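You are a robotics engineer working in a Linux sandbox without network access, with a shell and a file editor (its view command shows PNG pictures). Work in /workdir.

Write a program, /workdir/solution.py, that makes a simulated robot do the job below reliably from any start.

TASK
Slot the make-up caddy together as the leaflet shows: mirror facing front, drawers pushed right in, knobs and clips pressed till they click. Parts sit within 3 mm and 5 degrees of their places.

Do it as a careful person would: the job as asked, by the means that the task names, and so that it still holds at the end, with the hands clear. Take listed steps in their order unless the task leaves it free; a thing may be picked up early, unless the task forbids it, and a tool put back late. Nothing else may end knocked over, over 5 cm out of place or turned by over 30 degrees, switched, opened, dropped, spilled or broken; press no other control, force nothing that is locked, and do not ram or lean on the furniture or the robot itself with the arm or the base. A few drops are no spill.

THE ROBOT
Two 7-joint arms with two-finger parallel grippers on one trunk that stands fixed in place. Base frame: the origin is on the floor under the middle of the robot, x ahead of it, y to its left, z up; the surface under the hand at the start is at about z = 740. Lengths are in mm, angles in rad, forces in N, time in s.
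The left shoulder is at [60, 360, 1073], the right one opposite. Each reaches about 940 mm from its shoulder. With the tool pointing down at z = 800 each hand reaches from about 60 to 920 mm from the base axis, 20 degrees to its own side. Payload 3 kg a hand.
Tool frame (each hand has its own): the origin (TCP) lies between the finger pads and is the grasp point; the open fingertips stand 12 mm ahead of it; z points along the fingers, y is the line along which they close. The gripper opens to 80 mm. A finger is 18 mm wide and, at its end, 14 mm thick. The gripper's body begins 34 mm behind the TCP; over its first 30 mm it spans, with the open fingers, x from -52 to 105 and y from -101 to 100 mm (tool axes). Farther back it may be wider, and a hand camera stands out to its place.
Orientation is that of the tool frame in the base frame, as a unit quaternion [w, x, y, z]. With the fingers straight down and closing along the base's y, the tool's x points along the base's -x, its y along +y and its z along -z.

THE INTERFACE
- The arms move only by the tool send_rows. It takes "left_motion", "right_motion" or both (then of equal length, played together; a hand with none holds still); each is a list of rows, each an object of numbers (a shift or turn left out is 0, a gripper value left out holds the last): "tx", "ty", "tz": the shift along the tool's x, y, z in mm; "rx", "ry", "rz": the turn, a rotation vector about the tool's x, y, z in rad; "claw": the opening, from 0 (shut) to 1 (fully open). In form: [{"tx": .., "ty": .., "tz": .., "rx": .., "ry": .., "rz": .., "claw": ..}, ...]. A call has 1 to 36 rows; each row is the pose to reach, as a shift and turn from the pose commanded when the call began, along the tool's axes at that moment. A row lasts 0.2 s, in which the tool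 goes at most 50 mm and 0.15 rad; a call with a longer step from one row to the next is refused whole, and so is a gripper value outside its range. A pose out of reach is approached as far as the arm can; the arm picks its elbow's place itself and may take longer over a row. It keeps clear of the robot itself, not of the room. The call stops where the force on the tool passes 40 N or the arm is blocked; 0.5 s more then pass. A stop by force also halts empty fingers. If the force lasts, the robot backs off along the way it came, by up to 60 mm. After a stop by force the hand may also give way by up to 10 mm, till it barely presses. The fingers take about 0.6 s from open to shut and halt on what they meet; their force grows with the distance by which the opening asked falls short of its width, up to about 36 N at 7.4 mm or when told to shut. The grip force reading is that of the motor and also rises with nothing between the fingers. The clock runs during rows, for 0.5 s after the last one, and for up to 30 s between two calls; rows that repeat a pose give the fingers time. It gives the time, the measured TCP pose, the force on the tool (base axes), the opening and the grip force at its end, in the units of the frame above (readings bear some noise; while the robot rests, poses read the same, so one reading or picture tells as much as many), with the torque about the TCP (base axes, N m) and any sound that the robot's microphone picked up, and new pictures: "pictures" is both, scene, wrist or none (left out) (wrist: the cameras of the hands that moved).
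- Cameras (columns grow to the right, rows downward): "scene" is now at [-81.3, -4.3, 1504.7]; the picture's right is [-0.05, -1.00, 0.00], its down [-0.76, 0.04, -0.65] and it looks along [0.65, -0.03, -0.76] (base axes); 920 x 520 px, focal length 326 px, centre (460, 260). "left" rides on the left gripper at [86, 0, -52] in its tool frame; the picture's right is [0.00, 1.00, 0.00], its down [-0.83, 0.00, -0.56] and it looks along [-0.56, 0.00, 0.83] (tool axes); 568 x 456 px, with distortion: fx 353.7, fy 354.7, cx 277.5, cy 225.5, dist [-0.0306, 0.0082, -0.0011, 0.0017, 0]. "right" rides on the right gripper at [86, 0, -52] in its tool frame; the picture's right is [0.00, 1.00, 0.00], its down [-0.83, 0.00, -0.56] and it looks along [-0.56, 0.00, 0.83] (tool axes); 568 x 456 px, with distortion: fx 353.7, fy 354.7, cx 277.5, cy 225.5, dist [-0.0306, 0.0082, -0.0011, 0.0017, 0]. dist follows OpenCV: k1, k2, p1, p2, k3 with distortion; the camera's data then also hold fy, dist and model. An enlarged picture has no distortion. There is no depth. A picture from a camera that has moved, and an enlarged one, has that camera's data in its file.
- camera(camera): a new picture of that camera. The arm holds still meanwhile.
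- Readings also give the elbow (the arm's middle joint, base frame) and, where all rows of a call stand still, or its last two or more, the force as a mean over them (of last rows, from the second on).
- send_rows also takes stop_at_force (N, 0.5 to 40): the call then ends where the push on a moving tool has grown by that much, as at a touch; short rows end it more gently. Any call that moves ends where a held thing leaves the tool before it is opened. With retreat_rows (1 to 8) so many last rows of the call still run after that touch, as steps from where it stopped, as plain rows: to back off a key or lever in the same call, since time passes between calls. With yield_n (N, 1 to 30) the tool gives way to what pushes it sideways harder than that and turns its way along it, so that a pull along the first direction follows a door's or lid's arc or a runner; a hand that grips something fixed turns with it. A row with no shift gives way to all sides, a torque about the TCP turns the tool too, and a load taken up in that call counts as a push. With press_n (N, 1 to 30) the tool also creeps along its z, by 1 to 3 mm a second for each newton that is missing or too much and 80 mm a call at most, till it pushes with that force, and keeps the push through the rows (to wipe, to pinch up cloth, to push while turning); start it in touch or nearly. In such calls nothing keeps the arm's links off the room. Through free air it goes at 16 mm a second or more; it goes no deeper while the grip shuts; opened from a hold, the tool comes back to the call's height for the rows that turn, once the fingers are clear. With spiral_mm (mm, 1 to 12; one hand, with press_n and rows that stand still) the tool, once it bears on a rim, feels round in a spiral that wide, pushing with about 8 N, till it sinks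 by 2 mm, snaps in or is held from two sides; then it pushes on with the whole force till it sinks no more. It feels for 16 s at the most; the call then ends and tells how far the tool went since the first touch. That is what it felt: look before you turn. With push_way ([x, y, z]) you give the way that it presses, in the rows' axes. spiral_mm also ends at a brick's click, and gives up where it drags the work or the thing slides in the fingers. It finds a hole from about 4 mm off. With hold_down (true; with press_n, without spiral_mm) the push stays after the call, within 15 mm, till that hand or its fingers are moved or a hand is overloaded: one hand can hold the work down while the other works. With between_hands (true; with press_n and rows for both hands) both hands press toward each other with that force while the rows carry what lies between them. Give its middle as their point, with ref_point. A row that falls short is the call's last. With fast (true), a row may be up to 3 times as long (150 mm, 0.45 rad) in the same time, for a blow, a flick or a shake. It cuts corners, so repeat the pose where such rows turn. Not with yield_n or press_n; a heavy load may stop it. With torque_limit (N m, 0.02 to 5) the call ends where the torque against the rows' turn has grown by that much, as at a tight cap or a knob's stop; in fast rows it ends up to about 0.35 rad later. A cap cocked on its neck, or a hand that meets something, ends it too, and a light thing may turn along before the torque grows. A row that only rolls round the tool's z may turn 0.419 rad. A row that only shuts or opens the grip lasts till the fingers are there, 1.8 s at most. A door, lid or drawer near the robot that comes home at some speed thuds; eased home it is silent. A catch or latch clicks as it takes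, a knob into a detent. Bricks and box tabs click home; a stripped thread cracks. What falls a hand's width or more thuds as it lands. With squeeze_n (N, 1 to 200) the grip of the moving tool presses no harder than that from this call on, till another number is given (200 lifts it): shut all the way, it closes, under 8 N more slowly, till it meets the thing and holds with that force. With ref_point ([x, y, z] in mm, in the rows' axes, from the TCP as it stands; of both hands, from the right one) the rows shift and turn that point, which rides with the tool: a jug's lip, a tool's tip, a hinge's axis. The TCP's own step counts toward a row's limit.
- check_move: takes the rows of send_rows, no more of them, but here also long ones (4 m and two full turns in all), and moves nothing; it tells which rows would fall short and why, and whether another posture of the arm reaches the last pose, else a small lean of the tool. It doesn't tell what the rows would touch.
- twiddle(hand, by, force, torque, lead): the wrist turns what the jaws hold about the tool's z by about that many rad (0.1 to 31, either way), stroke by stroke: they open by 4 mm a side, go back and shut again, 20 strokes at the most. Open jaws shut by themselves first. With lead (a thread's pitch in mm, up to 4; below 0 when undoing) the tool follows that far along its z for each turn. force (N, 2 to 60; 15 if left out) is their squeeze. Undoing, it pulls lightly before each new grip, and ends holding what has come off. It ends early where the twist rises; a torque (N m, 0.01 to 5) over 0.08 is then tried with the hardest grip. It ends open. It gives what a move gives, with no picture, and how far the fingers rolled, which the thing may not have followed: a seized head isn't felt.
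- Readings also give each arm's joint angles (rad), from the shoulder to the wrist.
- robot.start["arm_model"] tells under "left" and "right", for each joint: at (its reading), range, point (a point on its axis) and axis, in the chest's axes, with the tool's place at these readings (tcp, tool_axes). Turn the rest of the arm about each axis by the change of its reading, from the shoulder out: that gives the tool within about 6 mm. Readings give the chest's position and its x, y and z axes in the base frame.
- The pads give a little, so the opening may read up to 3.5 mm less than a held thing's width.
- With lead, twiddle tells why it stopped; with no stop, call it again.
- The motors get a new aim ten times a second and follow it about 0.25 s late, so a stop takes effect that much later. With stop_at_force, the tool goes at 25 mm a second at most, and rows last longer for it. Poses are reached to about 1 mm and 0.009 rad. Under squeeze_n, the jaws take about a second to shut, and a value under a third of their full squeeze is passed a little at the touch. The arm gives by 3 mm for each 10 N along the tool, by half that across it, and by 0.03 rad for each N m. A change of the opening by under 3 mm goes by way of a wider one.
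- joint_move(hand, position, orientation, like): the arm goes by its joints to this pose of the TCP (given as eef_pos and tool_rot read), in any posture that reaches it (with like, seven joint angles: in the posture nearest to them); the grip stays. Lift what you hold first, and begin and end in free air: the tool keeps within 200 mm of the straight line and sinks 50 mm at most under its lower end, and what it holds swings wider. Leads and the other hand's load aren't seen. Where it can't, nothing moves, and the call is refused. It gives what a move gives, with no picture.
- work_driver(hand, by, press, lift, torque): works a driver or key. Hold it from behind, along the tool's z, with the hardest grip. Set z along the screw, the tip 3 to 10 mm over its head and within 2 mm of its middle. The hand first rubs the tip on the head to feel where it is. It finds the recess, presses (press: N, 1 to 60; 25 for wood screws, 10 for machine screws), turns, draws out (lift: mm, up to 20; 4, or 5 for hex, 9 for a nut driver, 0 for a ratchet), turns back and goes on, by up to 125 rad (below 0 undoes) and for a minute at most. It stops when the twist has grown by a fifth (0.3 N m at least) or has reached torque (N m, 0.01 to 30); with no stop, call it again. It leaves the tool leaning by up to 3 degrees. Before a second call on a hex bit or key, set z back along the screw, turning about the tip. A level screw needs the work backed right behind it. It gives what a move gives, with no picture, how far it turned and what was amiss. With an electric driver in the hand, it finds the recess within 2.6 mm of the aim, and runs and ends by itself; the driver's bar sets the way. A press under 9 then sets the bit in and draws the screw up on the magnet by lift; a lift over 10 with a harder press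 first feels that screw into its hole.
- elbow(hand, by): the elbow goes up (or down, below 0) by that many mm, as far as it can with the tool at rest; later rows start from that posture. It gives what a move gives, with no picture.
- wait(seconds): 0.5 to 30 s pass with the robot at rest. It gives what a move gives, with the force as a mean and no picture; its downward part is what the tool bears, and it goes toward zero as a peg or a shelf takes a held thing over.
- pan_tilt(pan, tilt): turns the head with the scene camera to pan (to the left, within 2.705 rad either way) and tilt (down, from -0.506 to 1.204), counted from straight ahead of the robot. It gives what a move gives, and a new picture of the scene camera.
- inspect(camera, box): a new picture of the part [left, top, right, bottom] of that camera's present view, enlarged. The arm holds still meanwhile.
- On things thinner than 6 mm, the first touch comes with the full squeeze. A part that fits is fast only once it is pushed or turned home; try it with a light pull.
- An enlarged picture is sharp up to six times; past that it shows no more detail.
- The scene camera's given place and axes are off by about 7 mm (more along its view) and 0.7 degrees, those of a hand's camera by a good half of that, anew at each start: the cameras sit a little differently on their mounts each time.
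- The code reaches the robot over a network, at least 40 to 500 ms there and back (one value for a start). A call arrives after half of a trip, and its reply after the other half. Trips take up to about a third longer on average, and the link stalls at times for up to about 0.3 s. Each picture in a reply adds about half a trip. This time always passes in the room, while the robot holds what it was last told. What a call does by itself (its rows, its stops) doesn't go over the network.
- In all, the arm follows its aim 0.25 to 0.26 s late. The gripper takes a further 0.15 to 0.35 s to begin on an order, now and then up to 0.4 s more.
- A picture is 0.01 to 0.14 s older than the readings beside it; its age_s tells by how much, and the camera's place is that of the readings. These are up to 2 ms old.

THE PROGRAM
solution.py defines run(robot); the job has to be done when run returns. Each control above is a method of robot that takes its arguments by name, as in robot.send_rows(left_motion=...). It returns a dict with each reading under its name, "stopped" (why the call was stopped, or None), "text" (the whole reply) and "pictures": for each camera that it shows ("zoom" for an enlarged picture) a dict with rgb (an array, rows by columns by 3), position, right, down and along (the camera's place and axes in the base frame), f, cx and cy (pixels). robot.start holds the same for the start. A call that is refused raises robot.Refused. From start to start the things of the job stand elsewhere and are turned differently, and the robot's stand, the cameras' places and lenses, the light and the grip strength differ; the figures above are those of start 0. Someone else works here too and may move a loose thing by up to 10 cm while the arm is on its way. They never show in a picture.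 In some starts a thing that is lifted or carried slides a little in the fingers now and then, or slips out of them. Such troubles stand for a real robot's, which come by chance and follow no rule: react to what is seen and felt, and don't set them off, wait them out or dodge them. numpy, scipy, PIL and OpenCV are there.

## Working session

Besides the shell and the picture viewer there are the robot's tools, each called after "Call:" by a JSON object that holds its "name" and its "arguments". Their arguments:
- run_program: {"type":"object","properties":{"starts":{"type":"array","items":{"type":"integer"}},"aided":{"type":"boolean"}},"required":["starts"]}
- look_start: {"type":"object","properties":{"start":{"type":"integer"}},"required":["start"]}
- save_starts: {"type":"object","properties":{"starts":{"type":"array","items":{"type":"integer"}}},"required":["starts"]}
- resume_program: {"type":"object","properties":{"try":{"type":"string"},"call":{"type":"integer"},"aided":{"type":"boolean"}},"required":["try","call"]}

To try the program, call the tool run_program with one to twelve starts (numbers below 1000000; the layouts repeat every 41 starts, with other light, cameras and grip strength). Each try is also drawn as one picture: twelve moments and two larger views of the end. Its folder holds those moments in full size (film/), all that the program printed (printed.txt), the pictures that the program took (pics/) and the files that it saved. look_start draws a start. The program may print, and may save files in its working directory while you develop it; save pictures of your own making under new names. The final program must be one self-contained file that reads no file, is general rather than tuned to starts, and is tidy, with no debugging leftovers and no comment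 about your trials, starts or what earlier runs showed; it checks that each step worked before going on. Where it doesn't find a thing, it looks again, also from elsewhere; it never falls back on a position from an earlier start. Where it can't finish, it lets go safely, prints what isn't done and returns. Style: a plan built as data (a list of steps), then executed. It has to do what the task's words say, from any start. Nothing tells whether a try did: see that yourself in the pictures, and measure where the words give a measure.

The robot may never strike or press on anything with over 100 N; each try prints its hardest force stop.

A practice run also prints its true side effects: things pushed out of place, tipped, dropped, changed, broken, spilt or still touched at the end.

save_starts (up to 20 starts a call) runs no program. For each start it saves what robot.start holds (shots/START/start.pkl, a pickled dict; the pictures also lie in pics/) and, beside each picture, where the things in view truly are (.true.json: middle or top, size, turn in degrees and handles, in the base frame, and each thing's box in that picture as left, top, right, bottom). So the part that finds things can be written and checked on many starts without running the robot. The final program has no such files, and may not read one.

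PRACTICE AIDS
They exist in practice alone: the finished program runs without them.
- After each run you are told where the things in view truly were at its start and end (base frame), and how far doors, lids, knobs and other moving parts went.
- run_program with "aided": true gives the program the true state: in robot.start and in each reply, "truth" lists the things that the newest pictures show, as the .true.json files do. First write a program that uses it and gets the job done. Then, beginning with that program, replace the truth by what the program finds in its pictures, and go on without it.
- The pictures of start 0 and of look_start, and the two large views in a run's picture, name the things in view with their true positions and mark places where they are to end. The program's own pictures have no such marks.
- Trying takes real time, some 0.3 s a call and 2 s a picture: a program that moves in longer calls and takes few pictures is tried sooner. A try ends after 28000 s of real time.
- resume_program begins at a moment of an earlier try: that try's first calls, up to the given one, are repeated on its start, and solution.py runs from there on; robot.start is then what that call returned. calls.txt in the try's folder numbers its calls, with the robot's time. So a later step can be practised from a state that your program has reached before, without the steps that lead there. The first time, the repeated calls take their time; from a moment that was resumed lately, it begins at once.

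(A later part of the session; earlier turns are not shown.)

```bash
cd /workdir; cat src/40_arms.py src/50_bench.py
```

```text
# ---------------------------------------------------------------------- arms and hands

ALONG_X = frame(rx=90, rz=90)       # lays an outline into the y-z plane; its z is then the tool's x
PALM_SOLIDS = [
    Prism([(-101, -40), (-101, -100), (101, -100), (101, -40), (93, -34), (-93, -34)], -21, 21, pose=ALONG_X),
    block(-25, 25, -101, 101, -100, -48), block(-31, 31, -60, 60, -108, -66), block(-52, -25, -17, 17, -80, -42),
    Prism([(25, -102), (40, -102), (85, -78), (85, -62), (25, -88)], -14, 14, pose=UPRIGHT),
    Prism(rounded(-46, 46, -46, 46, 40), -160, -108), block(-25, 25, 40, 88, -145, -108)]
CAMERA_BOX = block(76, 113, -22, 22, -84, -45)
FINGER_SOLIDS = [
    Prism([(-9, -6), (9, -6), (9, 9), (6, 12), (-6, 12), (-9, 9)], -14.5, 0, pose=UPRIGHT),
    Prism([(1, -3), (1, -34), (26, -34), (26, -28), (14.5, -3)], -10.5, 10.5, pose=ALONG_X)]
PALM = Shape(None, PALM_SOLIDS, step=0)
PALM_WITH_CAMERA = Shape(None, PALM_SOLIDS + [CAMERA_BOX], step=6)
FINGER = Shape(None, FINGER_SOLIDS, step=3)
FULL_OPENING = 80.
TIP = 13.       # just ahead of the fingertips


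def finger_poses(opening):
    return frame(y=opening / 2), frame(y=-opening / 2, rz=180)


class Arm:
    """The kinematics of one arm; all methods work on several postures at once."""
    STRETCHED, FOLDED = .467, 2.65      # the elbow's angle at full reach, and where the hand gets near the trunk

    def __init__(self, model, chest):
        self.at, (self.low, self.high) = np.array(model['at']), np.array(model['range']).T
        self.low[3] = self.STRETCHED - .05
        self.points, self.axes = place(chest, model['point']), unit(model['axis']) @ chest[:3, :3].T
        self.tool = chest @ aim(model['tcp'], model['tool_axes'][2], model['tool_axes'][1])
        self.barred = []        # postures that the robot has refused to take

    def forward(self, joints):
        """Tool poses, and each joint's point and axis."""
        pose = np.broadcast_to(np.eye(4), (len(joints), 4, 4))
        points, axes = [], []
        for point, axis, angle in zip(self.points, self.axes, (joints - self.at).T):
            points.append(pose[:, :3, :3] @ point + pose[:, :3, 3])
            axes.append(pose[:, :3, :3] @ axis)
            turn = twist(np.c_[np.zeros((len(joints), 3)), np.degrees(angle)[:, None] * axis])
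            turn[:, :3, 3] = point - turn[:, :3, :3] @ point
            pose = pose @ turn
        return pose @ self.tool, np.stack(points, 1), np.stack(axes, 1)

    def approach(self, joints, poses, rounds, margins, wish=0.):
        """Changes the postures as little as it takes to reach the poses. Returns them, and how awkward each is
        (infinite if its pose is out of reach). wish draws the swivel of the elbow back to the middle."""
        give = np.ones_like(joints)
        for _ in range(rounds):
            tool, points, axes = self.forward(joints)
            turn = Rotation.from_matrix(poses[:, :3, :3] @ np.swapaxes(tool[:, :3, :3], 1, 2)).as_rotvec()
            miss = np.c_[(poses - tool)[:, :3, 3] / 300, turn]
            if not wish and abs(miss).max() < 3e-4:
                break
            jacobian = np.concatenate([np.cross(axes, tool[:, None, :3, 3] - points) / 300, axes], 2)
            yielding = jacobian * give[..., None]
            inverse = yielding @ inv(np.swapaxes(jacobian, 1, 2) @ yielding + 5e-4 * np.eye(6))
            change = -wish * joints * [0, 0, .6, 0, .1, 0, 0]
            change += (inverse @ (miss - (change[:, None] @ jacobian)[:, 0])[..., None])[..., 0]
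            wanted = joints + change / np.maximum(abs(change).max(1, keepdims=True) / .4, 1)
            joints = np.clip(wanted, self.low + margins, self.high - margins)
            give = np.where(wanted == joints, np.minimum(give * 2, 1), .02)
        room = np.minimum(joints - self.low, self.high - joints).min(1)
        awkward = (.3 / np.maximum(room, .05) + joints[:, 2] ** 2 + np.maximum(abs(joints[:, 4]) - 1.2, 0)
                   + 3 * (1 - np.tanh((joints[:, 5] - .2) / .12)) + 20 * np.maximum(joints[:, 3] - self.FOLDED, 0))
        for posture in self.barred:
            awkward += 10 * (abs(joints - posture).max(1) < .3)
        return joints, np.where((np.linalg.norm(miss, axis=1) < 2e-3) & (abs(joints[:, 2]) < 1), awkward, np.inf)

    def solve(self, poses):
        """Elbow-up postures for the tool poses, and how awkward each is."""
        poses = np.reshape(poses, (-1, 4, 4))
        ahead = poses[:, :3, 3] - 200 * poses[:, :3, 2] - self.points[0]
        joints = np.tile([0, .1, 0, 2., 0, 1., 0], (len(poses), 1))
        joints[:, 0] = np.arctan2(ahead[:, 1], ahead[:, 0])
        left = inv(self.forward(joints)[0]) @ poses
        joints[:, 6] = np.arctan2(left[:, 1, 0] - left[:, 0, 1], left[:, 0, 0] + left[:, 1, 1])
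        joints = self.approach(joints, poses, 22, np.r_[[.1] * 6, -99], wish=1)[0]
        middle = (self.low[6] + self.high[6]) / 2
        joints[:, 6] = (joints[:, 6] - middle + np.pi) % (2 * np.pi) - np.pi + middle
        return self.approach(joints, poses, 14, np.r_[[.1] * 6, .18])

    def follow(self, paths, joints=None):
        """The postures, and how awkward each is, along paths of tool poses; joints are those to begin with."""
        joints, awkward = self.solve(paths[:, 0]) if joints is None else (joints, np.zeros(len(joints)))
        stages = [(joints, awkward)]
        for poses in np.swapaxes(paths, 0, 1)[1:]:
            stages.append(self.approach(stages[-1][0], poses, 12, .07))
        return tuple(np.stack(results, 1) for results in zip(*stages))

    def balls(self, joints):
        """Centres and radii of balls that cover the links."""
        tool, points, axes = self.forward(joints)
        shoulder, elbow, wrist = points[:, 1], points[:, 3], points[:, 5]
        balls = [(shoulder + f * (elbow - shoulder), r) for f, r in ((.4, 95), (.7, 100), (1, 145))]
        balls += [(elbow + f * (wrist - elbow), r) for f, r in ((.25, 85), (.45, 85), (.65, 105), (.82, 115))]
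        balls += [(wrist + s * axes[:, 5], 62) for s in (-68, 0, 68)]
        balls += [(tool[:, :3, 3] - back * tool[:, :3, 2], 56) for back in (170, 210, 245)]
        return np.stack([centre for centre, _ in balls], 1), np.array([radius for _, radius in balls])


def read_pose(position, quaternion):
    pose = frame(*position)
    pose[:3, :3] = Rotation.from_quat(np.roll(quaternion, -1)).as_matrix()
    return pose


class Hand:
    """One hand: its latest readings and its plain moves."""

    def __init__(self, name, robot):
        self.name, self.robot, self.other, self.load, self.busy = name, robot, None, None, False
        start = robot.start
        chest = aim(start['chest position'], start['chest axes'][2], start['chest axes'][1])
        self.arm = Arm(start['arm_model'][name], chest)
        self.side = np.sign(self.arm.points[0, 1])
        self.read(start)
        self.aimed = self.pose      # the pose that it was last told to take
        self.working_on = None      # the part that a click is put down to
        self.camera = Camera(name, robot, start['pictures'][name], self.pose)

    def read(self, reply):
        key = self.name + '_'
        self.pose = read_pose(reply[key + 'eef_pos'], reply[key + 'tool_rot'])
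        self.joints, self.force = np.array(reply[key + 'joint angles']), np.array(reply[key + 'wrist_force'])
        self.opening = reply[key + 'grip_width']

    def call(self, control, **arguments):
        """Uses a control of the robot, and tells whether it ran to its end."""
        try:
            self.reply = getattr(self.robot, control)(**arguments)
        except self.robot.Refused as refusal:
            raise Refusal(f'{control} was refused: {refusal}')
        for hand in (self, self.other):
            hand.read(self.reply)
        if self.working_on and 'snap' in str(self.reply.get('heard')):
            self.working_on.clicked = True
        if self.reply['stopped']:
            self.aimed = self.pose
        for hand in (self, self.other):
            if hand.load and hand.opening < 1.2:
                part, hand.load, self.aimed = hand.load, None, self.pose
                part.lose()
                raise Trouble(f'the {part.name} slipped out of the fingers')
        return not self.reply['stopped']

    def rows(self, rows, **options):
        return self.call('send_rows', **{self.name + '_motion': rows}, **options)

    def line(self, *poses, pace=20., **options):
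        """Takes the tool through the poses on straight lines, at most pace mm a row."""
        path = [self.aimed]
        for pose in poses:
            path.extend(between(path[-1], pose, pace, min(pace / 3 + .5, 6)))
        for first in range(0, len(path) - 1, 35):
            steps = untwist(inv(path[first]) @ np.array(path[first + 1:first + 36])) * np.repeat([1, np.pi / 180], 3)
            rows = [dict(zip(('tx', 'ty', 'tz', 'rx', 'ry', 'rz'), step)) for step in steps.tolist()]
            if not self.rows(rows + rows[-1:], **options):
                return False
            self.aimed = path[first + len(rows)]
        if gap(self.aimed, self.pose)[0] > 6 + .4 * np.linalg.norm(self.force):
            self.aimed = self.pose
            return False
        return True

    def trim(self, goal, within=.7):
        """Takes the tool to a goal near by, and tries again while it ends too far off."""
        for attempt in range(4):
            if np.all(np.less(gap(goal, self.pose), (within, .36 * within))):
                break
            if attempt:
                self.aimed = self.aimed @ twist(untwist(inv(self.aimed) @ self.pose) / 2)
            self.line(goal, pace=4)

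    def ease(self):
        """Takes the push off whatever the hand bears on."""
        if np.linalg.norm(self.force) > 5:
            self.line(self.pose, pace=2)

    def swing(self, pose, joints):
        """Goes to a pose by the joints, in stages so short that the way is known."""
        count = int((abs(joints - self.joints) * [1, 1, 1, 1, 1, 1, .5]).max() / .9) + 1
        stages = np.linspace(self.joints, joints, count + 1)[1:]
        for stage in zip([*self.arm.forward(stages)[0][:-1], pose], stages):
            self.jump(*stage)

    def jump(self, pose, joints):
        quaternion = np.roll(Rotation.from_matrix(pose[:3, :3]).as_quat(), 1)
        try:
            arrived = self.call('joint_move', hand=self.name, position=pose[:3, 3].tolist(),
                                orientation=quaternion.tolist(), like=joints.tolist())
        except Refusal:
            self.arm.barred.append(joints)
            arrived = self.line(*self.arm.forward(np.linspace(self.joints, joints, 12)[1:-1])[0], pose)
        if not arrived:
            raise Trouble(f'the {self.name} arm was stopped on its way')
        self.aimed = pose

    def spread(self, opening):
        """Opens or shuts the fingers, and tells whether they got there or to a hold."""
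        if opening and abs(opening - self.opening) < 1:
            return True
        return self.rows([{'claw': float(np.clip(opening / FULL_OPENING, 0, 1))}])

    def bodies(self, pose=None, joints=None):
        """The fingers, the links and the hand with its camera, as they are now or at that pose."""
        pose, joints = (self.pose, self.joints) if pose is None else (pose, joints)
        centres, radii = self.arm.balls(joints[None])
        return [Body(self.name, FINGER, pose @ finger) for finger in finger_poses(self.opening)] + [
            Body(self.name, Shape(None, [Balls(centres[0], radii)], step=0), np.eye(4)),
            Body(self.name, PALM_WITH_CAMERA, pose)]

    def clearance(self, poses, joints, obstacles, within=10., opening=None):
        """How near the hand, its load and its arm come to the obstacles at each pose, up to within."""
        fingers = finger_poses(self.opening if opening is None else opening)
        skin = [PALM_WITH_CAMERA.skin, *[place(finger, FINGER.skin) for finger in fingers]]
        if self.load:
            skin.append(place(self.load.local, self.load.shape.skin))
        result = room_for(np.vstack(skin)[::5 if within > 15 else 1], poses, obstacles, within)
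        centres, radii = self.arm.balls(joints)
        for body in obstacles:
            found = body.shape.nearness(place(inv(body.pose), centres.reshape(-1, 3)), within + radii.max())
            result = np.minimum(result, (found.reshape(len(poses), -1) - radii).min(1))
        return result

    @contextmanager
    def reserved(self):
        """Meanwhile the hand is not sent out of the other's way."""
        before, self.busy = self.busy, True
        try:
            yield
        finally:
            self.busy = before

    @contextmanager
    def pretending(self, pose, joints):
        """Meanwhile the hand counts as being at that pose."""
        before, self.pose, self.joints = (self.pose, self.joints), pose, joints
        try:
            yield
        finally:
            self.pose, self.joints = before

    def picture(self, points):
        screens = self.bodies()[:2] + [Body(self.name, PALM, self.pose)] + self.other.bodies()
        return self.camera.picture(self.pose, points, screens)


class Camera:
    """A camera, and its pose on whatever carries it."""

    def __init__(self, name, robot, picture, carrier):
        self.name, self.robot, self.cast = name, robot, np.zeros(2)
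        self.mount = inv(carrier) @ aim(picture['position'], picture['along'], picture['down'])
        self.focal, self.centre = picture['f'], np.array([picture['cx'], picture['cy']])
        self.size = np.array(picture['rgb'].shape[1::-1])

    def faces(self, carrier, point):
        x, y, z = place(inv(carrier @ self.mount), point)
        return np.hypot(x, y) < .5 * z < 250

    def picture(self, carrier, points, screens):
        """An enlarged picture of the region that holds the points."""
        local = place(inv(carrier @ self.mount), points)
        pixels = local[:, :2] / np.maximum(local[:, 2:], 10) * self.focal + self.centre
        low, high = np.clip([pixels.min(0) - 10, pixels.max(0) + 10], 0, self.size)
        extent = self.size * np.clip(((high - low) / self.size).max(), 1 / 6, 1)
        corner = np.clip((low + high - extent) / 2, 0, self.size - extent)
        reply = self.robot.inspect(camera=self.name, box=[int(round(v)) for v in (*corner, *(corner + extent))])
        return View(reply['pictures']['zoom'], carrier @ self.mount, screens, self.cast)

    def balance(self, view, white, scene):
        """Learns the camera's colour cast from a white body."""
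        tints = view.look_up(view.tint, view.project(view.skin_of([white], scene)[0])[0])
        self.cast = self.cast + np.clip(np.median(tints, 0) - TINTS['white'], -.1, .1)


# ---------------------------------------------------------------------- the bench

TABLE_LEVEL = 740.
DOWN = frame(ry=180)        # the tool pointing down and closing along y


class Bench:
    """Everything that is known about the room, and the moves and looks that need that knowledge."""

    def __init__(self, robot, jobs):
        self.robot, self.jobs = robot, {job.part: job for job in jobs}
        self.left, self.right = Hand('left', robot), Hand('right', robot)
        self.hands = self.right.other, self.left.other = self.left, self.right
        self.head, self.racks = None, None
        self.things, self.surroundings = {}, []

    def __getitem__(self, name):
        return self.things[name]

    @property
    def scene(self):
        """The things whose places are known."""
        return [body for body in self.things.values() if body.known]

    def riders(self, body):
        """The body and all that rides on it."""
        return [body] + [rider for rider in self.things.values() if rider.parent is body]

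    def imagined(self, poses):
        """The bench as it would be with the named things at these poses; None takes a thing away."""
        other = copy.copy(self)
        other.things = {**self.things, **{name: Body(name, self[name].shape, pose) for name, pose in poses.items()}}
        return other

    # ------------------------------------------------------------------ moving

    def obstacles(self, hand, ignore=()):
        return [Body(body.name, CUP_BERTH, body.pose) if body.shape is CUP and not body.parent else body
                for body in self.scene + self.surroundings if body is not hand.load and body not in ignore]

    def free_way(self, hand, goal, posture):
        """Postures from over the hand to over the goal, with a free swing of the joints from each to the next."""
        obstacles = self.obstacles(hand) + hand.other.bodies()

        def passable(poses, joints):
            (postures,), (awkward,) = hand.arm.follow(poses[None], joints[None])
            space = hand.clearance(poses, postures, obstacles, 12)
            least = min(space[poses[:, 2, 3].argmin()], 10) - 2
            return postures, np.isfinite(awkward) & (space > (least if joints is hand.joints else max(least, -3)))

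        def leads_to_goal(postures, free):
            return free.all() and abs(postures[-1] - posture).max() < .3

        def rise(pose, joints, level):
            if pose[2, 3] < level - 15:
                poses = np.array([pose, *between(pose, raised(pose, level - pose[2, 3]), 25)])
                postures, free = passable(poses, joints)
                for last in range(np.argmin([*free[1:], False]), 0, -1):
                    if pose is not goal or leads_to_goal(*passable(poses[last::-1], postures[last])):
                        return poses[last], postures[last]
            return pose, joints

        def swings(first, last, least, wanted):
            joints = np.linspace(first, last, int(abs(last - first).max() / .07) + 8)
            space = hand.clearance(hand.arm.forward(joints)[0], joints, obstacles, 40)
            ramp = 2. * np.arange(len(joints)) - 1
            needed = np.clip(np.minimum(space[0] + ramp, space[-1] + ramp[::-1]), least, wanted)
            return np.all(space > (needed if least else np.minimum(needed, space[0] + ramp)))

        ends = []
        for level in (0, *np.arange(160, 480, 45) + TABLE_LEVEL):
            ends.append((rise(hand.pose, hand.joints, level), rise(goal, posture, level)))
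            if swings(ends[-1][0][1], ends[-1][1][1], 17, 35):
                return ends[-1]
        detours = hand.arm.solve([frame(x, hand.side * y, TABLE_LEVEL + 380) @ DOWN
                                  for x in (500, 350) for y in (200, 380)])[0]
        detours[:, 6] = (hand.joints[6] + posture[6]) / 2
        detours = [(), *zip(zip(hand.arm.forward(detours)[0], detours))]
        for margins, detour, (first, last) in itertools.product(((17, 26), (0, 12)), detours, ends[::-2]):
            stops = first, *detour, last
            if all(swings(a[1], b[1], *margins) for a, b in zip(stops, stops[1:])):
                return stops
        return None

    def travel(self, hand, goal):
        """Takes the hand to the goal through free air; an idle other hand makes way."""
        other = hand.other
        joints, awkward = hand.arm.solve(goal)
        if np.isinf(awkward[0]):
            raise NoWay(f'a place is out of the {hand.name} hand\'s reach')
        crowded = hand.clearance(goal[None], joints, other.bodies(), 70)[0] < 70
        way = None if crowded and not other.busy else self.free_way(hand, goal, joints[0])
        if not way and not other.busy:
            with hand.reserved():
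                self.park(other)
            way = self.free_way(hand, goal, joints[0])
        if not way:
            raise NoWay(f'there is no free way for the {hand.name} hand')
        (top, _), *stops = way
        if top is hand.pose or hand.line(top):
            for pose, posture in stops:
                hand.swing(pose, posture)
            if pose is goal or hand.line(goal):
                return
        raise Trouble(f'the {hand.name} hand met something on its way')

    @staticmethod
    def parking(hand):
        return frame(340, hand.side * 390, TABLE_LEVEL + 400) @ DOWN

    def parked(self, hand):
        return gap(hand.pose, self.parking(hand))[0] < 20

    def park(self, hand):
        if not self.parked(hand):
            self.travel(hand, self.parking(hand))

    # ------------------------------------------------------------------ looking

    def vantage(self, hand, points, headings=range(-180, 180, 20), slopes=(56, 40), distances=(270,),
                avoid=(), screens=(), merit=lambda eye: 0):
        """The tool pose from which the hand's camera sees the points best, or None."""
        middle, points = points.mean(0), thinned(points, 150)
        eyes = []
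        for turn, slope, distance in itertools.product(headings, slopes, distances):
            way = frame(ry=slope, rz=turn)
            eyes.append(aim(middle - distance * way[:3, 0], way[:3, 0], way[:3, 2]))
        poses = np.array(eyes) @ inv(hand.camera.mount)
        joints, awkward = hand.arm.solve(poses)
        obstacles = self.obstacles(hand) + list(avoid)
        screens = [body for body in self.scene if body.parent not in self.hands] + list(screens)
        ranked = []
        for k in np.flatnonzero(np.isfinite(awkward)):
            shown = 1 - hidden_from(eyes[k][:3, 3], points, screens).mean()
            effort = .04 * awkward[k] + .03 * abs(joints[k] - hand.joints).max()
            ranked.append((shown * (1 + merit(eyes[k][:3, 3])) - effort, k))
        for _, k in sorted(ranked, reverse=True):
            if hand.clearance(poses[k:k + 1], joints[k:k + 1], obstacles, 40, FULL_OPENING)[0] > 32 and (
                    not hand.other.busy or self.free_way(hand, poses[k], joints[k])):
                return poses[k]
        return None

    def look(self, hand, points, margin=15., **wishes):
        """Goes to a good vantage and returns a picture of the points, or None if there is no vantage."""
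        pose = self.vantage(hand, points, **wishes)
        if pose is None:
            return None
        try:
            self.travel(hand, pose)
        except NoWay:
            return None
        if not hand.load:
            hand.spread(FULL_OPENING)
        return hand.picture(padded(points, margin))

    def look_with_either(self, points, margin=15., **wishes):
        """Like look, with whichever hand is free and nearest."""
        middle = points.mean(0)
        hands = sorted(self.hands, key=lambda hand: (bool(hand.load), np.linalg.norm(hand.arm.points[0] - middle)))
        views = (self.look(hand, points, margin, **wishes) for hand in hands if not hand.busy)
        return next(filter(None, views), None)

    def look_round(self, points, margin, distance):
        """Pictures of the points from three sides that differ as much as they can."""
        middle, views = points.mean(0), []

        def unlike(eye):
            return 3 * min([1] + [np.linalg.norm(unit(eye - middle) - unit(view.pose[:3, 3] - middle)) for view in views])

        for _ in range(3):
            view = self.look_with_either(points, margin, headings=range(-180, 180, 30), slopes=(56, 40, 75),
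                                         distances=(distance,), merit=unlike)
            views += [view] if view else []
        return views

    def head_picture(self, points):
        return self.head.picture(np.eye(4), points, self.left.bodies() + self.right.bodies())

    # ------------------------------------------------------------------ finding

    def work_area(self, points):
        local = place(inv(self.racks), points)[..., :2]
        return ((local > np.array(WORK_AREA)[:, 0]) & (local < np.array(WORK_AREA)[:, 1])).all(-1)

    def sweep(self, spot, radius):
        """Pictures of patches of the table, with each patch's middle and radius; the first are round the spot."""
        def patch(centre, half):
            return centre + half * np.array([(x, y, 0) for x in (-1, 0, 1) for y in (-1, 0, 1)])

        spot = np.r_[spot[:2], self.racks[2, 3]]
        centres = place(self.racks, [(x, y, 0) for x in (-100, -280, -460) for y in range(-380, 420, 195)])
        centres = [spot, *sorted(centres, key=lambda centre: np.linalg.norm(centre - spot))]
        for count, centre in enumerate(centres):
            if count < 2:
                for hand in self.hands:
                    if not hand.busy:
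                        self.park(hand)
                middle, reach = (place(self.racks, (-250, 0, 0)), 520) if count else (spot, radius)
                yield [self.head_picture(patch(middle, reach))], middle, reach
            yield self.look_round(patch(centre, 70), 90, 370), centre, 160

    def seek(self, body, views, spot, radius, hint=None):
        group = self.riders(body)
        others = [thing for thing in self.scene + self.surroundings[1:] if thing not in group]
        spot = np.r_[spot[:2], self.racks[2, 3]]
        return seek(group, views, others, spot, radius, self.work_area, hint) if views else (0., None)

    def examine(self, body, pose):
        """Looks at a find from near by and from several sides, and keeps it if those pictures bear it out."""
        size = body.shape.size
        for _ in range(2):
            body.pose = pose
            before = body.middle
            views = self.look_round(body.points, 25 + size / 6, 230 + size / 2)
            body.lose()
            quality, pose = self.seek(body, views, before, 20 + size / 4, pose)
            if quality < .25:
                return
            if quality > .45 and np.linalg.norm(place(pose, body.shape.middle) - before) < 25 + size / 6:
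                body.pose = pose
                return self.orient(body, views) if len(self.riders(body)) == 1 else None

    def orient(self, body, views=()):
        """Where a body's outline is the same two ways round, its mark tells which way it is."""
        mark, ways = body.shape.mark, [body.pose, body.pose @ body.shape.flip]
        if mark is None:
            body.pose = max(ways, key=lambda pose: pose[2, 2])
            return

        def evidence(pose, view):
            body.pose = pose
            contrast = mark_contrast(view, body, self.scene)
            return 0 if contrast is None else min(contrast - MARK_CONTRAST, MARK_CONTRAST)

        ways.sort(key=lambda pose: pose[:3, :3] @ mark[0, 6:9] @ (.3, 0, -1))
        score = sum(evidence(ways[0], view) - evidence(ways[1], view) for view in views)
        for sign, (pose, flipped) in ((1, ways), (-1, ways[::-1])):
            if abs(score) < .15:
                body.pose = pose
                points, normal = place(pose, mark[:, :3] + mark[:, 6:9]), pose[:3, :3] @ mark[0, 6:9]
                view = self.look_with_either(points, body.shape.size / 2, merit=lambda eye: unit(eye - points[0]) @ normal)
                body.pose = flipped
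                if view and fit([Guess([body], (6, 6, 2, .3, .3, 1.5))], [view], self.scene) > .4:
                    flipped = body.pose
                    score += sign * (evidence(flipped @ body.shape.flip, view) - evidence(flipped, view))
        body.pose = ways[int(score < 0)]

    def locate(self, bodies, spot, radius=200., closely=True):
        """Finds the bodies, wherever on the table they are and however they lie."""
        for body in bodies:
            body.lose()
        for views, centre, reach in self.sweep(spot, radius):
            for body in bodies:
                if body.local is None:
                    quality, pose = self.seek(body, views, centre, reach)
                    if closely and quality > .15:
                        self.examine(body, pose)
                    elif quality > .45:
                        body.pose = pose
                        self.orient(body)
            if all(body.local is not None for body in bodies):
                return
        raise Lasting('not found: ' + ', '.join(body.name for body in bodies if body.local is None))
```

```bash
cd /workdir; cat src/60_survey.py src/70_take.py src/72_regrasp.py
```

```text
# ---------------------------------------------------------------------- getting to know the bench

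LARGE_THINGS = {'base': BASE, 'lower drawer': DRAWER, 'upper drawer': DRAWER, 'cup': CUP,
                'shelf': SHELF, 'window board': WINDOW_BOARD}
SMALL_THINGS = {'left clip': CLIP, 'right clip': CLIP, 'lower knob': KNOB, 'upper knob': KNOB}


def racked(bench):
    """The racks and the parts that stand in them."""
    return [body for name, *_ in RACKS for body in bench.riders(bench[name])]


def set_racks(bench, pose):
    bench.racks = pose
    for name, _, local, _ in RACKS:
        bench[name].pose = pose @ local
    bench.surroundings = [Body(name, Shape(None, [solid], step=0), pose) for name, solid in SURROUNDINGS]


def find_racks(bench):
    """Slides the racks' colours over the whole table, then fits their edges."""
    for hand in bench.hands:
        hand.line(raised(hand.pose, max(TABLE_LEVEL + 330 - hand.pose[2, 3], 1)))
        bench.park(hand)
    for name, shape, _, parts in RACKS:
        bench.things[name] = Body(name, shape)
        bench.things.update({part: Body(part, form, pose, bench[name]) for part, form, pose in parts})
    grid = twist([(x, y, TABLE_LEVEL, 0, 0, turn) for x in range(550, 1050, 10) for y in range(-400, 300, 10)
                  for turn in (-12, -6, 0, 6, 12)])
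    group = racked(bench)
    for pan in (0, -.4, .4):
        picture = bench.robot.pan_tilt(pan=pan, tilt=.85)['pictures']['scene']
        bench.head = Camera('scene', bench.robot, picture, np.eye(4))
        set_racks(bench, grid[0])
        view = View(picture, bench.head.mount)
        set_racks(bench, grid[colour_match(view, group, grid @ RACKS[0][2]).argmax()])
        view = bench.head_picture(padded(np.vstack([body.points for body in group]), 25))
        guess = Guess(group, (8, 8, 5, .5, .5, 2))
        if fit([guess], [view], group) > .45:
            seen = guess.motion(guess.step) @ bench.racks
            set_racks(bench, levelled(seen, TABLE_LEVEL))
            bench.head.mount = bench.racks @ inv(seen) @ bench.head.mount
            bench.head.balance(bench.head_picture(bench['left post wall'].points), bench['left post wall'], group)
            return
    raise Trouble('the racks with the parts were not found')


def sight_base(bench, hand):
    """The base as the hand's camera sees it from several sides: tool poses and the base in the camera's frame."""
    base, sightings = bench['base'], []
    ahead = np.degrees(np.arctan2(*(base.middle - hand.arm.points[0])[1::-1]))
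    for turn, slope in ((0, 56), (-70, 45), (-35, 80), (70, 45), (35, 70), (0, 36)):
        view = bench.look(hand, base.points, headings=[ahead + turn * f for f in (1, .75, .5)],
                          slopes=(slope,), distances=(260, 320))
        if view and fit([Guess([base], (7, 7, 4, .5, .5, 1.5))], [view], bench.scene) > .55:
            if not sightings:
                hand.camera.balance(view, base, bench.scene)
            sightings.append((hand.pose, inv(view.pose) @ base.pose))
        elif view:
            bench.locate([base], base.middle, 280, closely=False)
            sightings = []
    return sightings


def calibrate(bench):
    """Finds how the cameras really sit on the hands: every view of the base must put it in the same place."""
    base, hands = bench['base'], bench.hands
    corners = np.array([(x, y, 0) for x in (-90, 90) for y in (-50, 50)])
    for _ in range(3):
        sightings = [sight_base(bench, hand) for hand in hands]
        start = levelled(base.pose, TABLE_LEVEL + 12)

        def misfit(steps):
            *mounts, shift = twist(steps.reshape(3, 6))
            off = [place(tool @ hand.camera.mount @ mount @ seen, corners) - place(start @ shift, corners)
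                   for hand, mount, some in zip(hands, mounts, sightings) for tool, seen in some]
            return np.r_[np.ravel(off) / .4, steps / np.r_[4, 4, 5, .6, .6, .6, 4, 4, 5, .6, .6, .6, 50, 50, 3, .03, .03, 20]]

        result = least_squares(misfit, np.zeros(18))
        if min(map(len, sightings)) >= 4 and np.std(result.fun[:-18]) * .4 < .6:
            for hand, step in zip(hands, result.x.reshape(3, 6)):
                hand.camera.mount = hand.camera.mount @ twist(step)
            base.pose = start @ twist(result.x[12:])
            return
    raise Trouble('the hand cameras could not be calibrated')


def survey(bench):
    """Finds every thing, and brings the three cameras into agreement."""
    find_racks(bench)
    bench.things.update({name: Body(name, shape) for name, shape in {**LARGE_THINGS, **SMALL_THINGS}.items()})
    bench.locate([bench['base']], place(bench.racks, (-280, 0, 0)), 300, closely=False)
    calibrate(bench)
    group = racked(bench)
    views = [bench.look(hand, np.vstack([body.points for body in bench.riders(bench[name])]), distances=(330,))
             for hand, name in ((bench.right, 'back rack'), (bench.left, 'wall rack'))]
    guess = Guess(group, (10, 10, 1, .05, .05, 1))
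    if not all(views) or fit([guess], views, bench.scene) < .5:
        raise Trouble('the racks were not seen from near by')
    seen = guess.motion(guess.step) @ bench.racks
    bench.head.mount = seen @ inv(bench.racks) @ bench.head.mount
    set_racks(bench, levelled(seen, bench['base'].pose[2, 3] - 12))
    bench.orient(bench['mirror'])
    bench.locate([bench[name] for name in LARGE_THINGS if name != 'base'], place(bench.racks, (-200, 0, 0)), 400)
    bench.locate([bench[name] for name in SMALL_THINGS], place(bench.racks, (-130, 0, 0)), 170)


# ---------------------------------------------------------------------- taking a part

SMALL = 50          # the size that knobs and clips stay under
AWKWARD = -7        # a grasp of less merit is worth the trouble of moving the thing first
FINGER_MARGIN, HAND_MARGIN = 3, 15      # kept between the fingers of the two hands, and between their other parts


@dataclass
class Grasp:
    pose: np.ndarray        # of the tool, in the part's frame
    width: float
    opening: float          # of the fingers as they come and go
    cost: float
    turn: float             # about the part's z; the part is the same when turned by that
    lean: float             # how far a board tips in its rack as the fingers shut
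    leeway: float = 2.      # how far off the width may be

    def seat(self, part):
        """The part's pose as this grasp takes it."""
        foot = part.shape.low[2] + 8
        return part.pose @ frame(z=foot, rx=self.lean) @ frame(z=-foot, rz=self.turn)


def grips(spots, tilts, width=5., yaw=0., back=0., spare=12., turns=(0,), leans=(0,), cost=0.):
    """Grasps from above at the spots, closing along the part's y turned by yaw, tilted about that line and drawn
    back along the fingers. Earlier spots and tilts are preferred."""
    return [Grasp(backed(frame(*spot, ry=tilt, rz=yaw) @ frame(ry=180, rz=spin), back),
                  width, width + spare + 2.5 * abs(lean), cost + .15 * (i + j) + .3 * abs(lean), turn, lean)
            for (i, spot), (j, tilt), spin, turn, lean
            in itertools.product(enumerate(spots), enumerate(tilts), (0, 180), turns, leans)]


def touches(spots, tilts, yaw=0.):
    """Like grips, but with the shut fingers' tips on the spots."""
    return grips(spots, tilts, width=0, yaw=yaw, back=TIP, spare=0)


def best_grasp(bench, hand, part, grasps, later, along=()):
    """The merit of the grasp that leaves most room and suits the arm best, and that grasp.
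    It has to suit the part's later poses too; along are the bodies that move along to there."""
    if not grasps:
        return -np.inf, None
    taking = np.array([[backed(g.seat(part) @ g.pose, d) for d in (70, 25, 0)] for g in grasps])
    using = np.array([[pose @ g.pose for pose in later] + [backed(later[-1] @ g.pose, d) for d in (30, 70)] for g in grasps])
    poses = np.concatenate([taking, using], 1)
    legs = [poses] if np.allclose(later[0], part.pose) else [taking, using]
    joints, awkward = (np.concatenate(results, 1) for results in zip(*map(hand.arm.follow, legs)))
    bounds = -np.array([g.cost for g in grasps]) - .8 * awkward.max(1)
    holder = hand.other.bodies() if part.parent is hand.other else []
    stages = (slice(0, 3), bench.obstacles(hand, [part]) + holder), (slice(3, None), bench.obstacles(hand, [part, *along]))
    best = -np.inf, None
    for k in np.argsort(-bounds):
        if bounds[k] <= best[0]:
            break
        room = 5
        for stage, obstacles in stages:
            if room > .7:
                room = min(room, *hand.clearance(poses[k, stage], joints[k, stage], obstacles, 5, grasps[k].opening))
        if room > .7:
            best = max(best, (bounds[k] - (5 - room) ** 2 / 3, grasps[k]), key=lambda rated: rated[0])
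    return best


def recheck(bench, part, views):
    """Fits a part that is about to be gripped to new pictures, and tells whether it is still there."""
    if part.parent in bench.hands:
        guess = Guess([part], in_hand_spread(part) + [.5, .5, .5, .2, .2, .2], part.parent.pose)
    elif part.parent:
        fit([Guess(bench.riders(part.parent), (2, 2, .7, .1, .1, .3))], views, bench.scene)
        part.parent.pose = levelled(part.parent.pose, part.parent.pose[2, 3])
        guess = Guess([part], (1, .6, .4, 1, .3, .4), part.pose)
    else:
        guess = Guess([part], (3, 3, .3, .1, .1, 3))
    return fit([guess], views, bench.scene) > .5


def in_hand_spread(part):
    """How a part may be off between the pads, along the tool's axes."""
    return np.array([1, .3, 1, .4, .5, .4] if part.shape.size < SMALL else [2, .3, 2, .4, 2, .4])


def square_up(hand):
    """Takes the load to lie flat between the pads."""
    off = untwist(hand.load.local @ hand.grasp.pose) * [1, 0, 1, 0, 1, 0]
    hand.load.local = twist(off) @ inv(hand.grasp.pose)


def close_on(hand, part, grasp):
    """Takes the open fingers in and shuts them. Tells whether they hold the part; if not, they are drawn back."""
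    goal = grasp.seat(part) @ grasp.pose
    hand.spread(grasp.opening)
    hand.line(backed(goal, 22), pace=12)
    if hand.line(goal, pace=4, stop_at_force=6):
        hand.trim(goal, 1.4)
    else:
        hand.line(backed(hand.pose, .7), pace=2)
    shut = gap(hand.pose, goal)[0] < 3.5 and (hand.spread(0) or hand.spread(0))
    if shut and abs(hand.opening + .5 - grasp.width) < grasp.leeway:
        part.parent, part.local, part.clicked = hand, inv(hand.pose) @ grasp.seat(part), False
        hand.load, hand.working_on, hand.grasp = part, part, grasp
        square_up(hand)
        return True
    hand.spread(grasp.opening)
    hand.line(backed(goal, 60), pace=8)
    return False


def grip(bench, hand, part, grasps, later, along=()):
    """Grips the part in a way that also suits its later poses."""
    for attempt in range(6):
        grasp = best_grasp(bench, hand, part, grasps, later, along)[1]
        if not grasp:
            raise Trouble(f'there is no room to grip the {part.name}')
        before = part.middle
        try:
            bench.travel(hand, backed(grasp.seat(part) @ grasp.pose, 70))
        except NoWay:
            grasps = [other for other in grasps if other is not grasp]
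            continue
        hand.spread(max(grasp.opening, 50))
        cameras = [hand] + [hand.other] * (part.parent is hand.other)
        if not recheck(bench, part, [camera.picture(padded(part.points, 15)) for camera in cameras]):
            if part.parent is hand.other:
                break
            bench.locate([part], part.middle)
        elif np.linalg.norm(part.middle - before) < 6:
            if close_on(hand, part, grasp):
                return
            grasps = [replace(g, cost=g.cost + 3 * np.allclose(g.pose[:3, 3], grasp.pose[:3, 3])) for g in grasps]
            if attempt and not part.parent:
                bench.locate([part], part.middle)
    raise Trouble(f'the {part.name} could not be gripped')


def way_out(bench, hand):
    """The direction in which the load gets clear: upward, unless something is in the way there. Also tells if it is."""
    obstacles, part = bench.obstacles(hand), hand.load

    def jammed(points):
        return np.any([body.shape.nearness(place(inv(body.pose), points), 1) < -1.2 for body in obstacles], 0)

    ways = unit([part.pose[:3, 2] if hand.grasp.lean else (0, 0, 1)]
                + [(x, y, z) for z in (1, 0) for x in (-1, 0, 1) for y in (-1, 0, 1) if x or y])
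    points = part.points[~jammed(part.points)]
    jams = [jammed((points + way * np.arange(5, 45, 5)[:, None, None]).reshape(-1, 3)).mean() for way in ways]
    best = np.argmin(jams + .004 * (np.arange(len(ways)) > 0))
    return ways[best], best > 0


def take(bench, hand, part, grasps, later):
    """Grips the part and lifts it clear."""
    holder = part.parent
    grip(bench, hand, part, grasps, later)
    for _ in range(5):
        way, sideways = way_out(bench, hand)
        if not hand.line(shifted(hand.aimed, 28 * way), pace=4, stop_at_force=12):
            hand.ease()
            let_go(hand, holder)
            raise Trouble(f'the {part.name} is stuck')
        if not sideways:
            return


def let_go(hand, onto):
    """Leaves the load to a body or to the table, and draws the hand back."""
    part, hand.load = hand.load, None
    part.ride_on(onto)
    hand.spread(hand.grasp.opening)
    hand.line(backed(hand.aimed, 25), pace=5)
    hand.line(backed(hand.aimed, 45))


# ---------------------------------------------------------------------- changing the grip on a part

@lru_cache
def all_grasps(shape):
    """Grasps from all round, between faces that lie across one of the shape's axes."""
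    found = []
    for closing, tilt in itertools.product((frame(), frame(rz=90), frame(rx=90)), range(0, 360, 15)):
        axes = closing @ frame(ry=tilt)
        skin = place(inv(axes), shape.skin)
        skin = skin[np.argsort(skin[:, 1])]
        spots = spaced([skin[:, 0].min() - 8], [skin[:, 0].max() + 8], min(shape.size / 8, 8))[:, 0]
        for x, depth in itertools.product(spots, (4, 9, 16)):
            strip = skin[abs(skin[:, 0] - x) < 11]
            tip = strip[:, 2].min() + depth
            strip = strip[strip[:, 2] < tip + 1]
            for piece in np.split(strip, np.flatnonzero(np.diff(strip[:, 1]) > 22) + 1):
                low, high = piece[[0, -1], 1]
                touched = piece[(abs(piece[:, 0] - x) < 8) & (piece[:, 2] < tip - .5)]
                one, other = (touched[abs(touched[:, 1] - side) < .5, ::2] for side in (low, high))
                facing = one[(np.linalg.norm(one[:, None] - other, axis=2) < 2.2).any(1)]
                if 3 < high - low < 75 and len(facing) > 3 and np.ptp(facing, axis=0).min() > 1.9:
                    pose = axes @ frame(x, (low + high) / 2, tip - 12)
                    cost = (15 / (2 + np.linalg.norm(np.ptp(facing, axis=0))) + (high - low > 68)
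                            + np.linalg.norm(pose[:3, 3] - shape.middle) / 120)
                    found += [Grasp(pose @ frame(rz=spin), high - low, min(high - low + 12, FULL_OPENING), cost, 0, 0, 2.5)
                              for spin in (0, 180)]
    room = room_for(thinned(shape.skin, 300), inv(np.array([g.pose for g in found])),
                    [Body('hand', PALM_WITH_CAMERA, np.eye(4))], 5)
    return [grasp for grasp, space in zip(found, room) if space > 4]


def hand_room(grasps, pose, obstacles, within, back=0., shut=False):
    """For each grasp of a thing at that pose, how near the fingers come to the obstacles, and how near the palm."""
    tools = np.array([backed(pose @ frame(rz=grasp.turn) @ grasp.pose, back) for grasp in grasps])
    fingers = tools[:, None] @ np.array([finger_poses(grasp.width if shut else grasp.opening) for grasp in grasps])
    return (room_for(thinned(FINGER.skin, 150), fingers.reshape(-1, 4, 4), obstacles, within).reshape(-1, 2).min(1),
            room_for(thinned(PALM_WITH_CAMERA.skin, 300), tools, obstacles, within))


def cheapest(grasps, most):
    """Some of the grasps, spread over all of them but mostly cheap ones."""
    order = np.argsort([grasp.cost for grasp in grasps] + np.random.default_rng(0).gumbel(size=len(grasps)) / 2)
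    return [grasps[k] for k in order[:most]]


def roomy(grasps, pose, obstacles):
    """Those grasps of a thing at that pose that come from above and leave the hand clear of the obstacles."""
    grasps = [grasp for grasp in grasps if (pose @ grasp.pose)[2, 2] < -.2]
    room = np.min(hand_room(grasps, pose, obstacles, 2), 0) if grasps else []
    return [grasp for grasp, space in zip(grasps, room) if space > .7]


def beside(held, grasps):
    """Those of the grasps by which one hand can come and go while the other does so by held; tight ones cost more."""
    if not grasps:
        return []
    tool = frame(rz=held.turn) @ held.pose
    palm = [Body('hand', PALM_WITH_CAMERA, tool)]
    fingers = [Body('finger', FINGER, backed(tool, back) @ finger)
               for opening, back in ((held.width, 0), (held.opening, 0), (held.opening, 25)) for finger in finger_poses(opening)]
    room = np.min(hand_room(grasps, np.eye(4), palm, 45), 0) - HAND_MARGIN
    for back, shut in ((0, True), (0, False), (25, False)):
        fingers_room, palm_room = hand_room(grasps, np.eye(4), fingers, 45, back, shut)
        room = np.min([room, fingers_room - FINGER_MARGIN, palm_room - HAND_MARGIN], 0)
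    return [replace(grasp, cost=grasp.cost + 3 * np.exp(-space / 8)) for grasp, space in zip(grasps, room) if space > 0]


def leaving_free(grasps, wanted):
    """Those of the grasps that leave one of the wanted grasps free for the other hand."""
    found = {}
    for other in cheapest(wanted, 6):
        found = {**{id(grasp.pose): grasp for grasp in beside(other, grasps)}, **found}
    return list(found.values())


def meeting(bench, giver, grasps, later):
    """A pose for the giver in which the other hand can take its load over, and the grasp for that; or None."""
    taker, part, count = giver.other, giver.load, 4000
    dice = np.random.default_rng(int(giver.reply['clock']))
    picks = dice.integers(len(grasps), size=count)
    spots = dice.uniform((380, -220, TABLE_LEVEL + 170), (620, 220, TABLE_LEVEL + 450), (count, 3))
    poses = twist(np.c_[spots, Rotation.random(count, random_state=dice).as_rotvec(degrees=True)]) @ frame(*-part.shape.middle)
    giving, taking = poses @ inv(part.local), poses @ np.array([frame(rz=g.turn) @ g.pose for g in grasps])[picks]
    costs = np.array([grasp.cost for grasp in grasps])[picks] + spots[:, 2] / 150
    inward = sum(tools[:, :3, 2] @ (.3, -.6 * hand.side, -.7) for hand, tools in ((giver, giving), (taker, taking)))
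    some = np.argsort(costs / 8 - inward)[:400]
    postures, awkward = giver.arm.solve(giving[some])
    starts = backed(taking[some], 70)
    joints, awkward_too = taker.arm.solve(starts)
    cramped = taker.clearance(starts, joints, bench.obstacles(taker, [part]), 40) < 35
    costs = np.where(cramped, np.inf, costs[some] + awkward + awkward_too)
    failures = np.zeros(len(grasps))
    for k in np.argsort(costs)[:np.isfinite(costs).sum()]:
        pose, pick = giving[some[k]], picks[some[k]]
        away = np.array([[pose, backed(pose, 70)]])
        (joints,), (awkward,) = giver.arm.follow(away, postures[k:k + 1])
        if failures[pick] > max(2, 25 / len(grasps)) or failures.sum() > 50 or np.isinf(awkward[1]) or (
                giver.clearance(away[0], joints, bench.obstacles(giver), 40).min() < 30):
            continue
        with giver.pretending(pose, postures[k]):
            start = backed(taking[some[k]], 70)
            if best_grasp(bench, taker, part, [grasps[pick]], later or [part.pose])[0] > AWKWARD * 2 and (
                    bench.free_way(taker, start, taker.arm.solve(start)[0][0])):
                return pose, grasps[pick]
        failures[pick] += 1
    return None


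def hand_over(bench, job):
    """Passes a part to the other hand, which takes it as its job wants or else so that the first hand can.
    Tells whether there was a way to."""
    part = bench[job.part]
    giver, taker = part.parent, part.parent.other
    held = replace(giver.grasp, pose=inv(part.local), turn=0)
    wanted = [grasp for grasp in job.grasps if not grasp.lean]

    def choices():
        if taker.name in job.hands:
            yield beside(held, wanted), job.path(bench['base'].pose)
        free = beside(held, cheapest(all_grasps(part.shape), 600))
        yield leaving_free(free, wanted) if giver.name in job.hands else free, None

    bench.park(taker)
    for grasps, later in choices():
        found = grasps and meeting(bench, giver, grasps, later)
        if found:
            bench.travel(giver, found[0])
            with giver.reserved():
                grip(bench, taker, part, [found[1]], later or [part.pose])
            let_go(giver, taker)
            return True
    return False


def handles(bench, part):
    """Grasps that have room as a part lies."""
    return roomy(all_grasps(part.shape), part.pose, bench.obstacles(bench.left, [part]))


def pick_up(bench, job):
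    """Takes a part that lies awkwardly by any grasp, best by one that leaves the job's grasps free for the other hand.
    Tells whether there was such a grasp."""
    part = bench[job.part]
    grasps = cheapest(handles(bench, part), 200)
    handy = leaving_free(grasps, [grasp for grasp in job.grasps if not grasp.lean])
    choices = [(hand, grasps, 0) for hand in bench.hands] + [
        (hand, handy, 4) for hand in bench.hands if hand.other.name in job.hands]
    ratings = [best_grasp(bench, hand, part, grasps, [part.pose])[0] + bonus for hand, grasps, bonus in choices]
    if np.isinf(max(ratings)):
        return False
    hand, grasps, _ = choices[np.argmax(ratings)]
    take(bench, hand, part, grasps, [part.pose])
    return True
```

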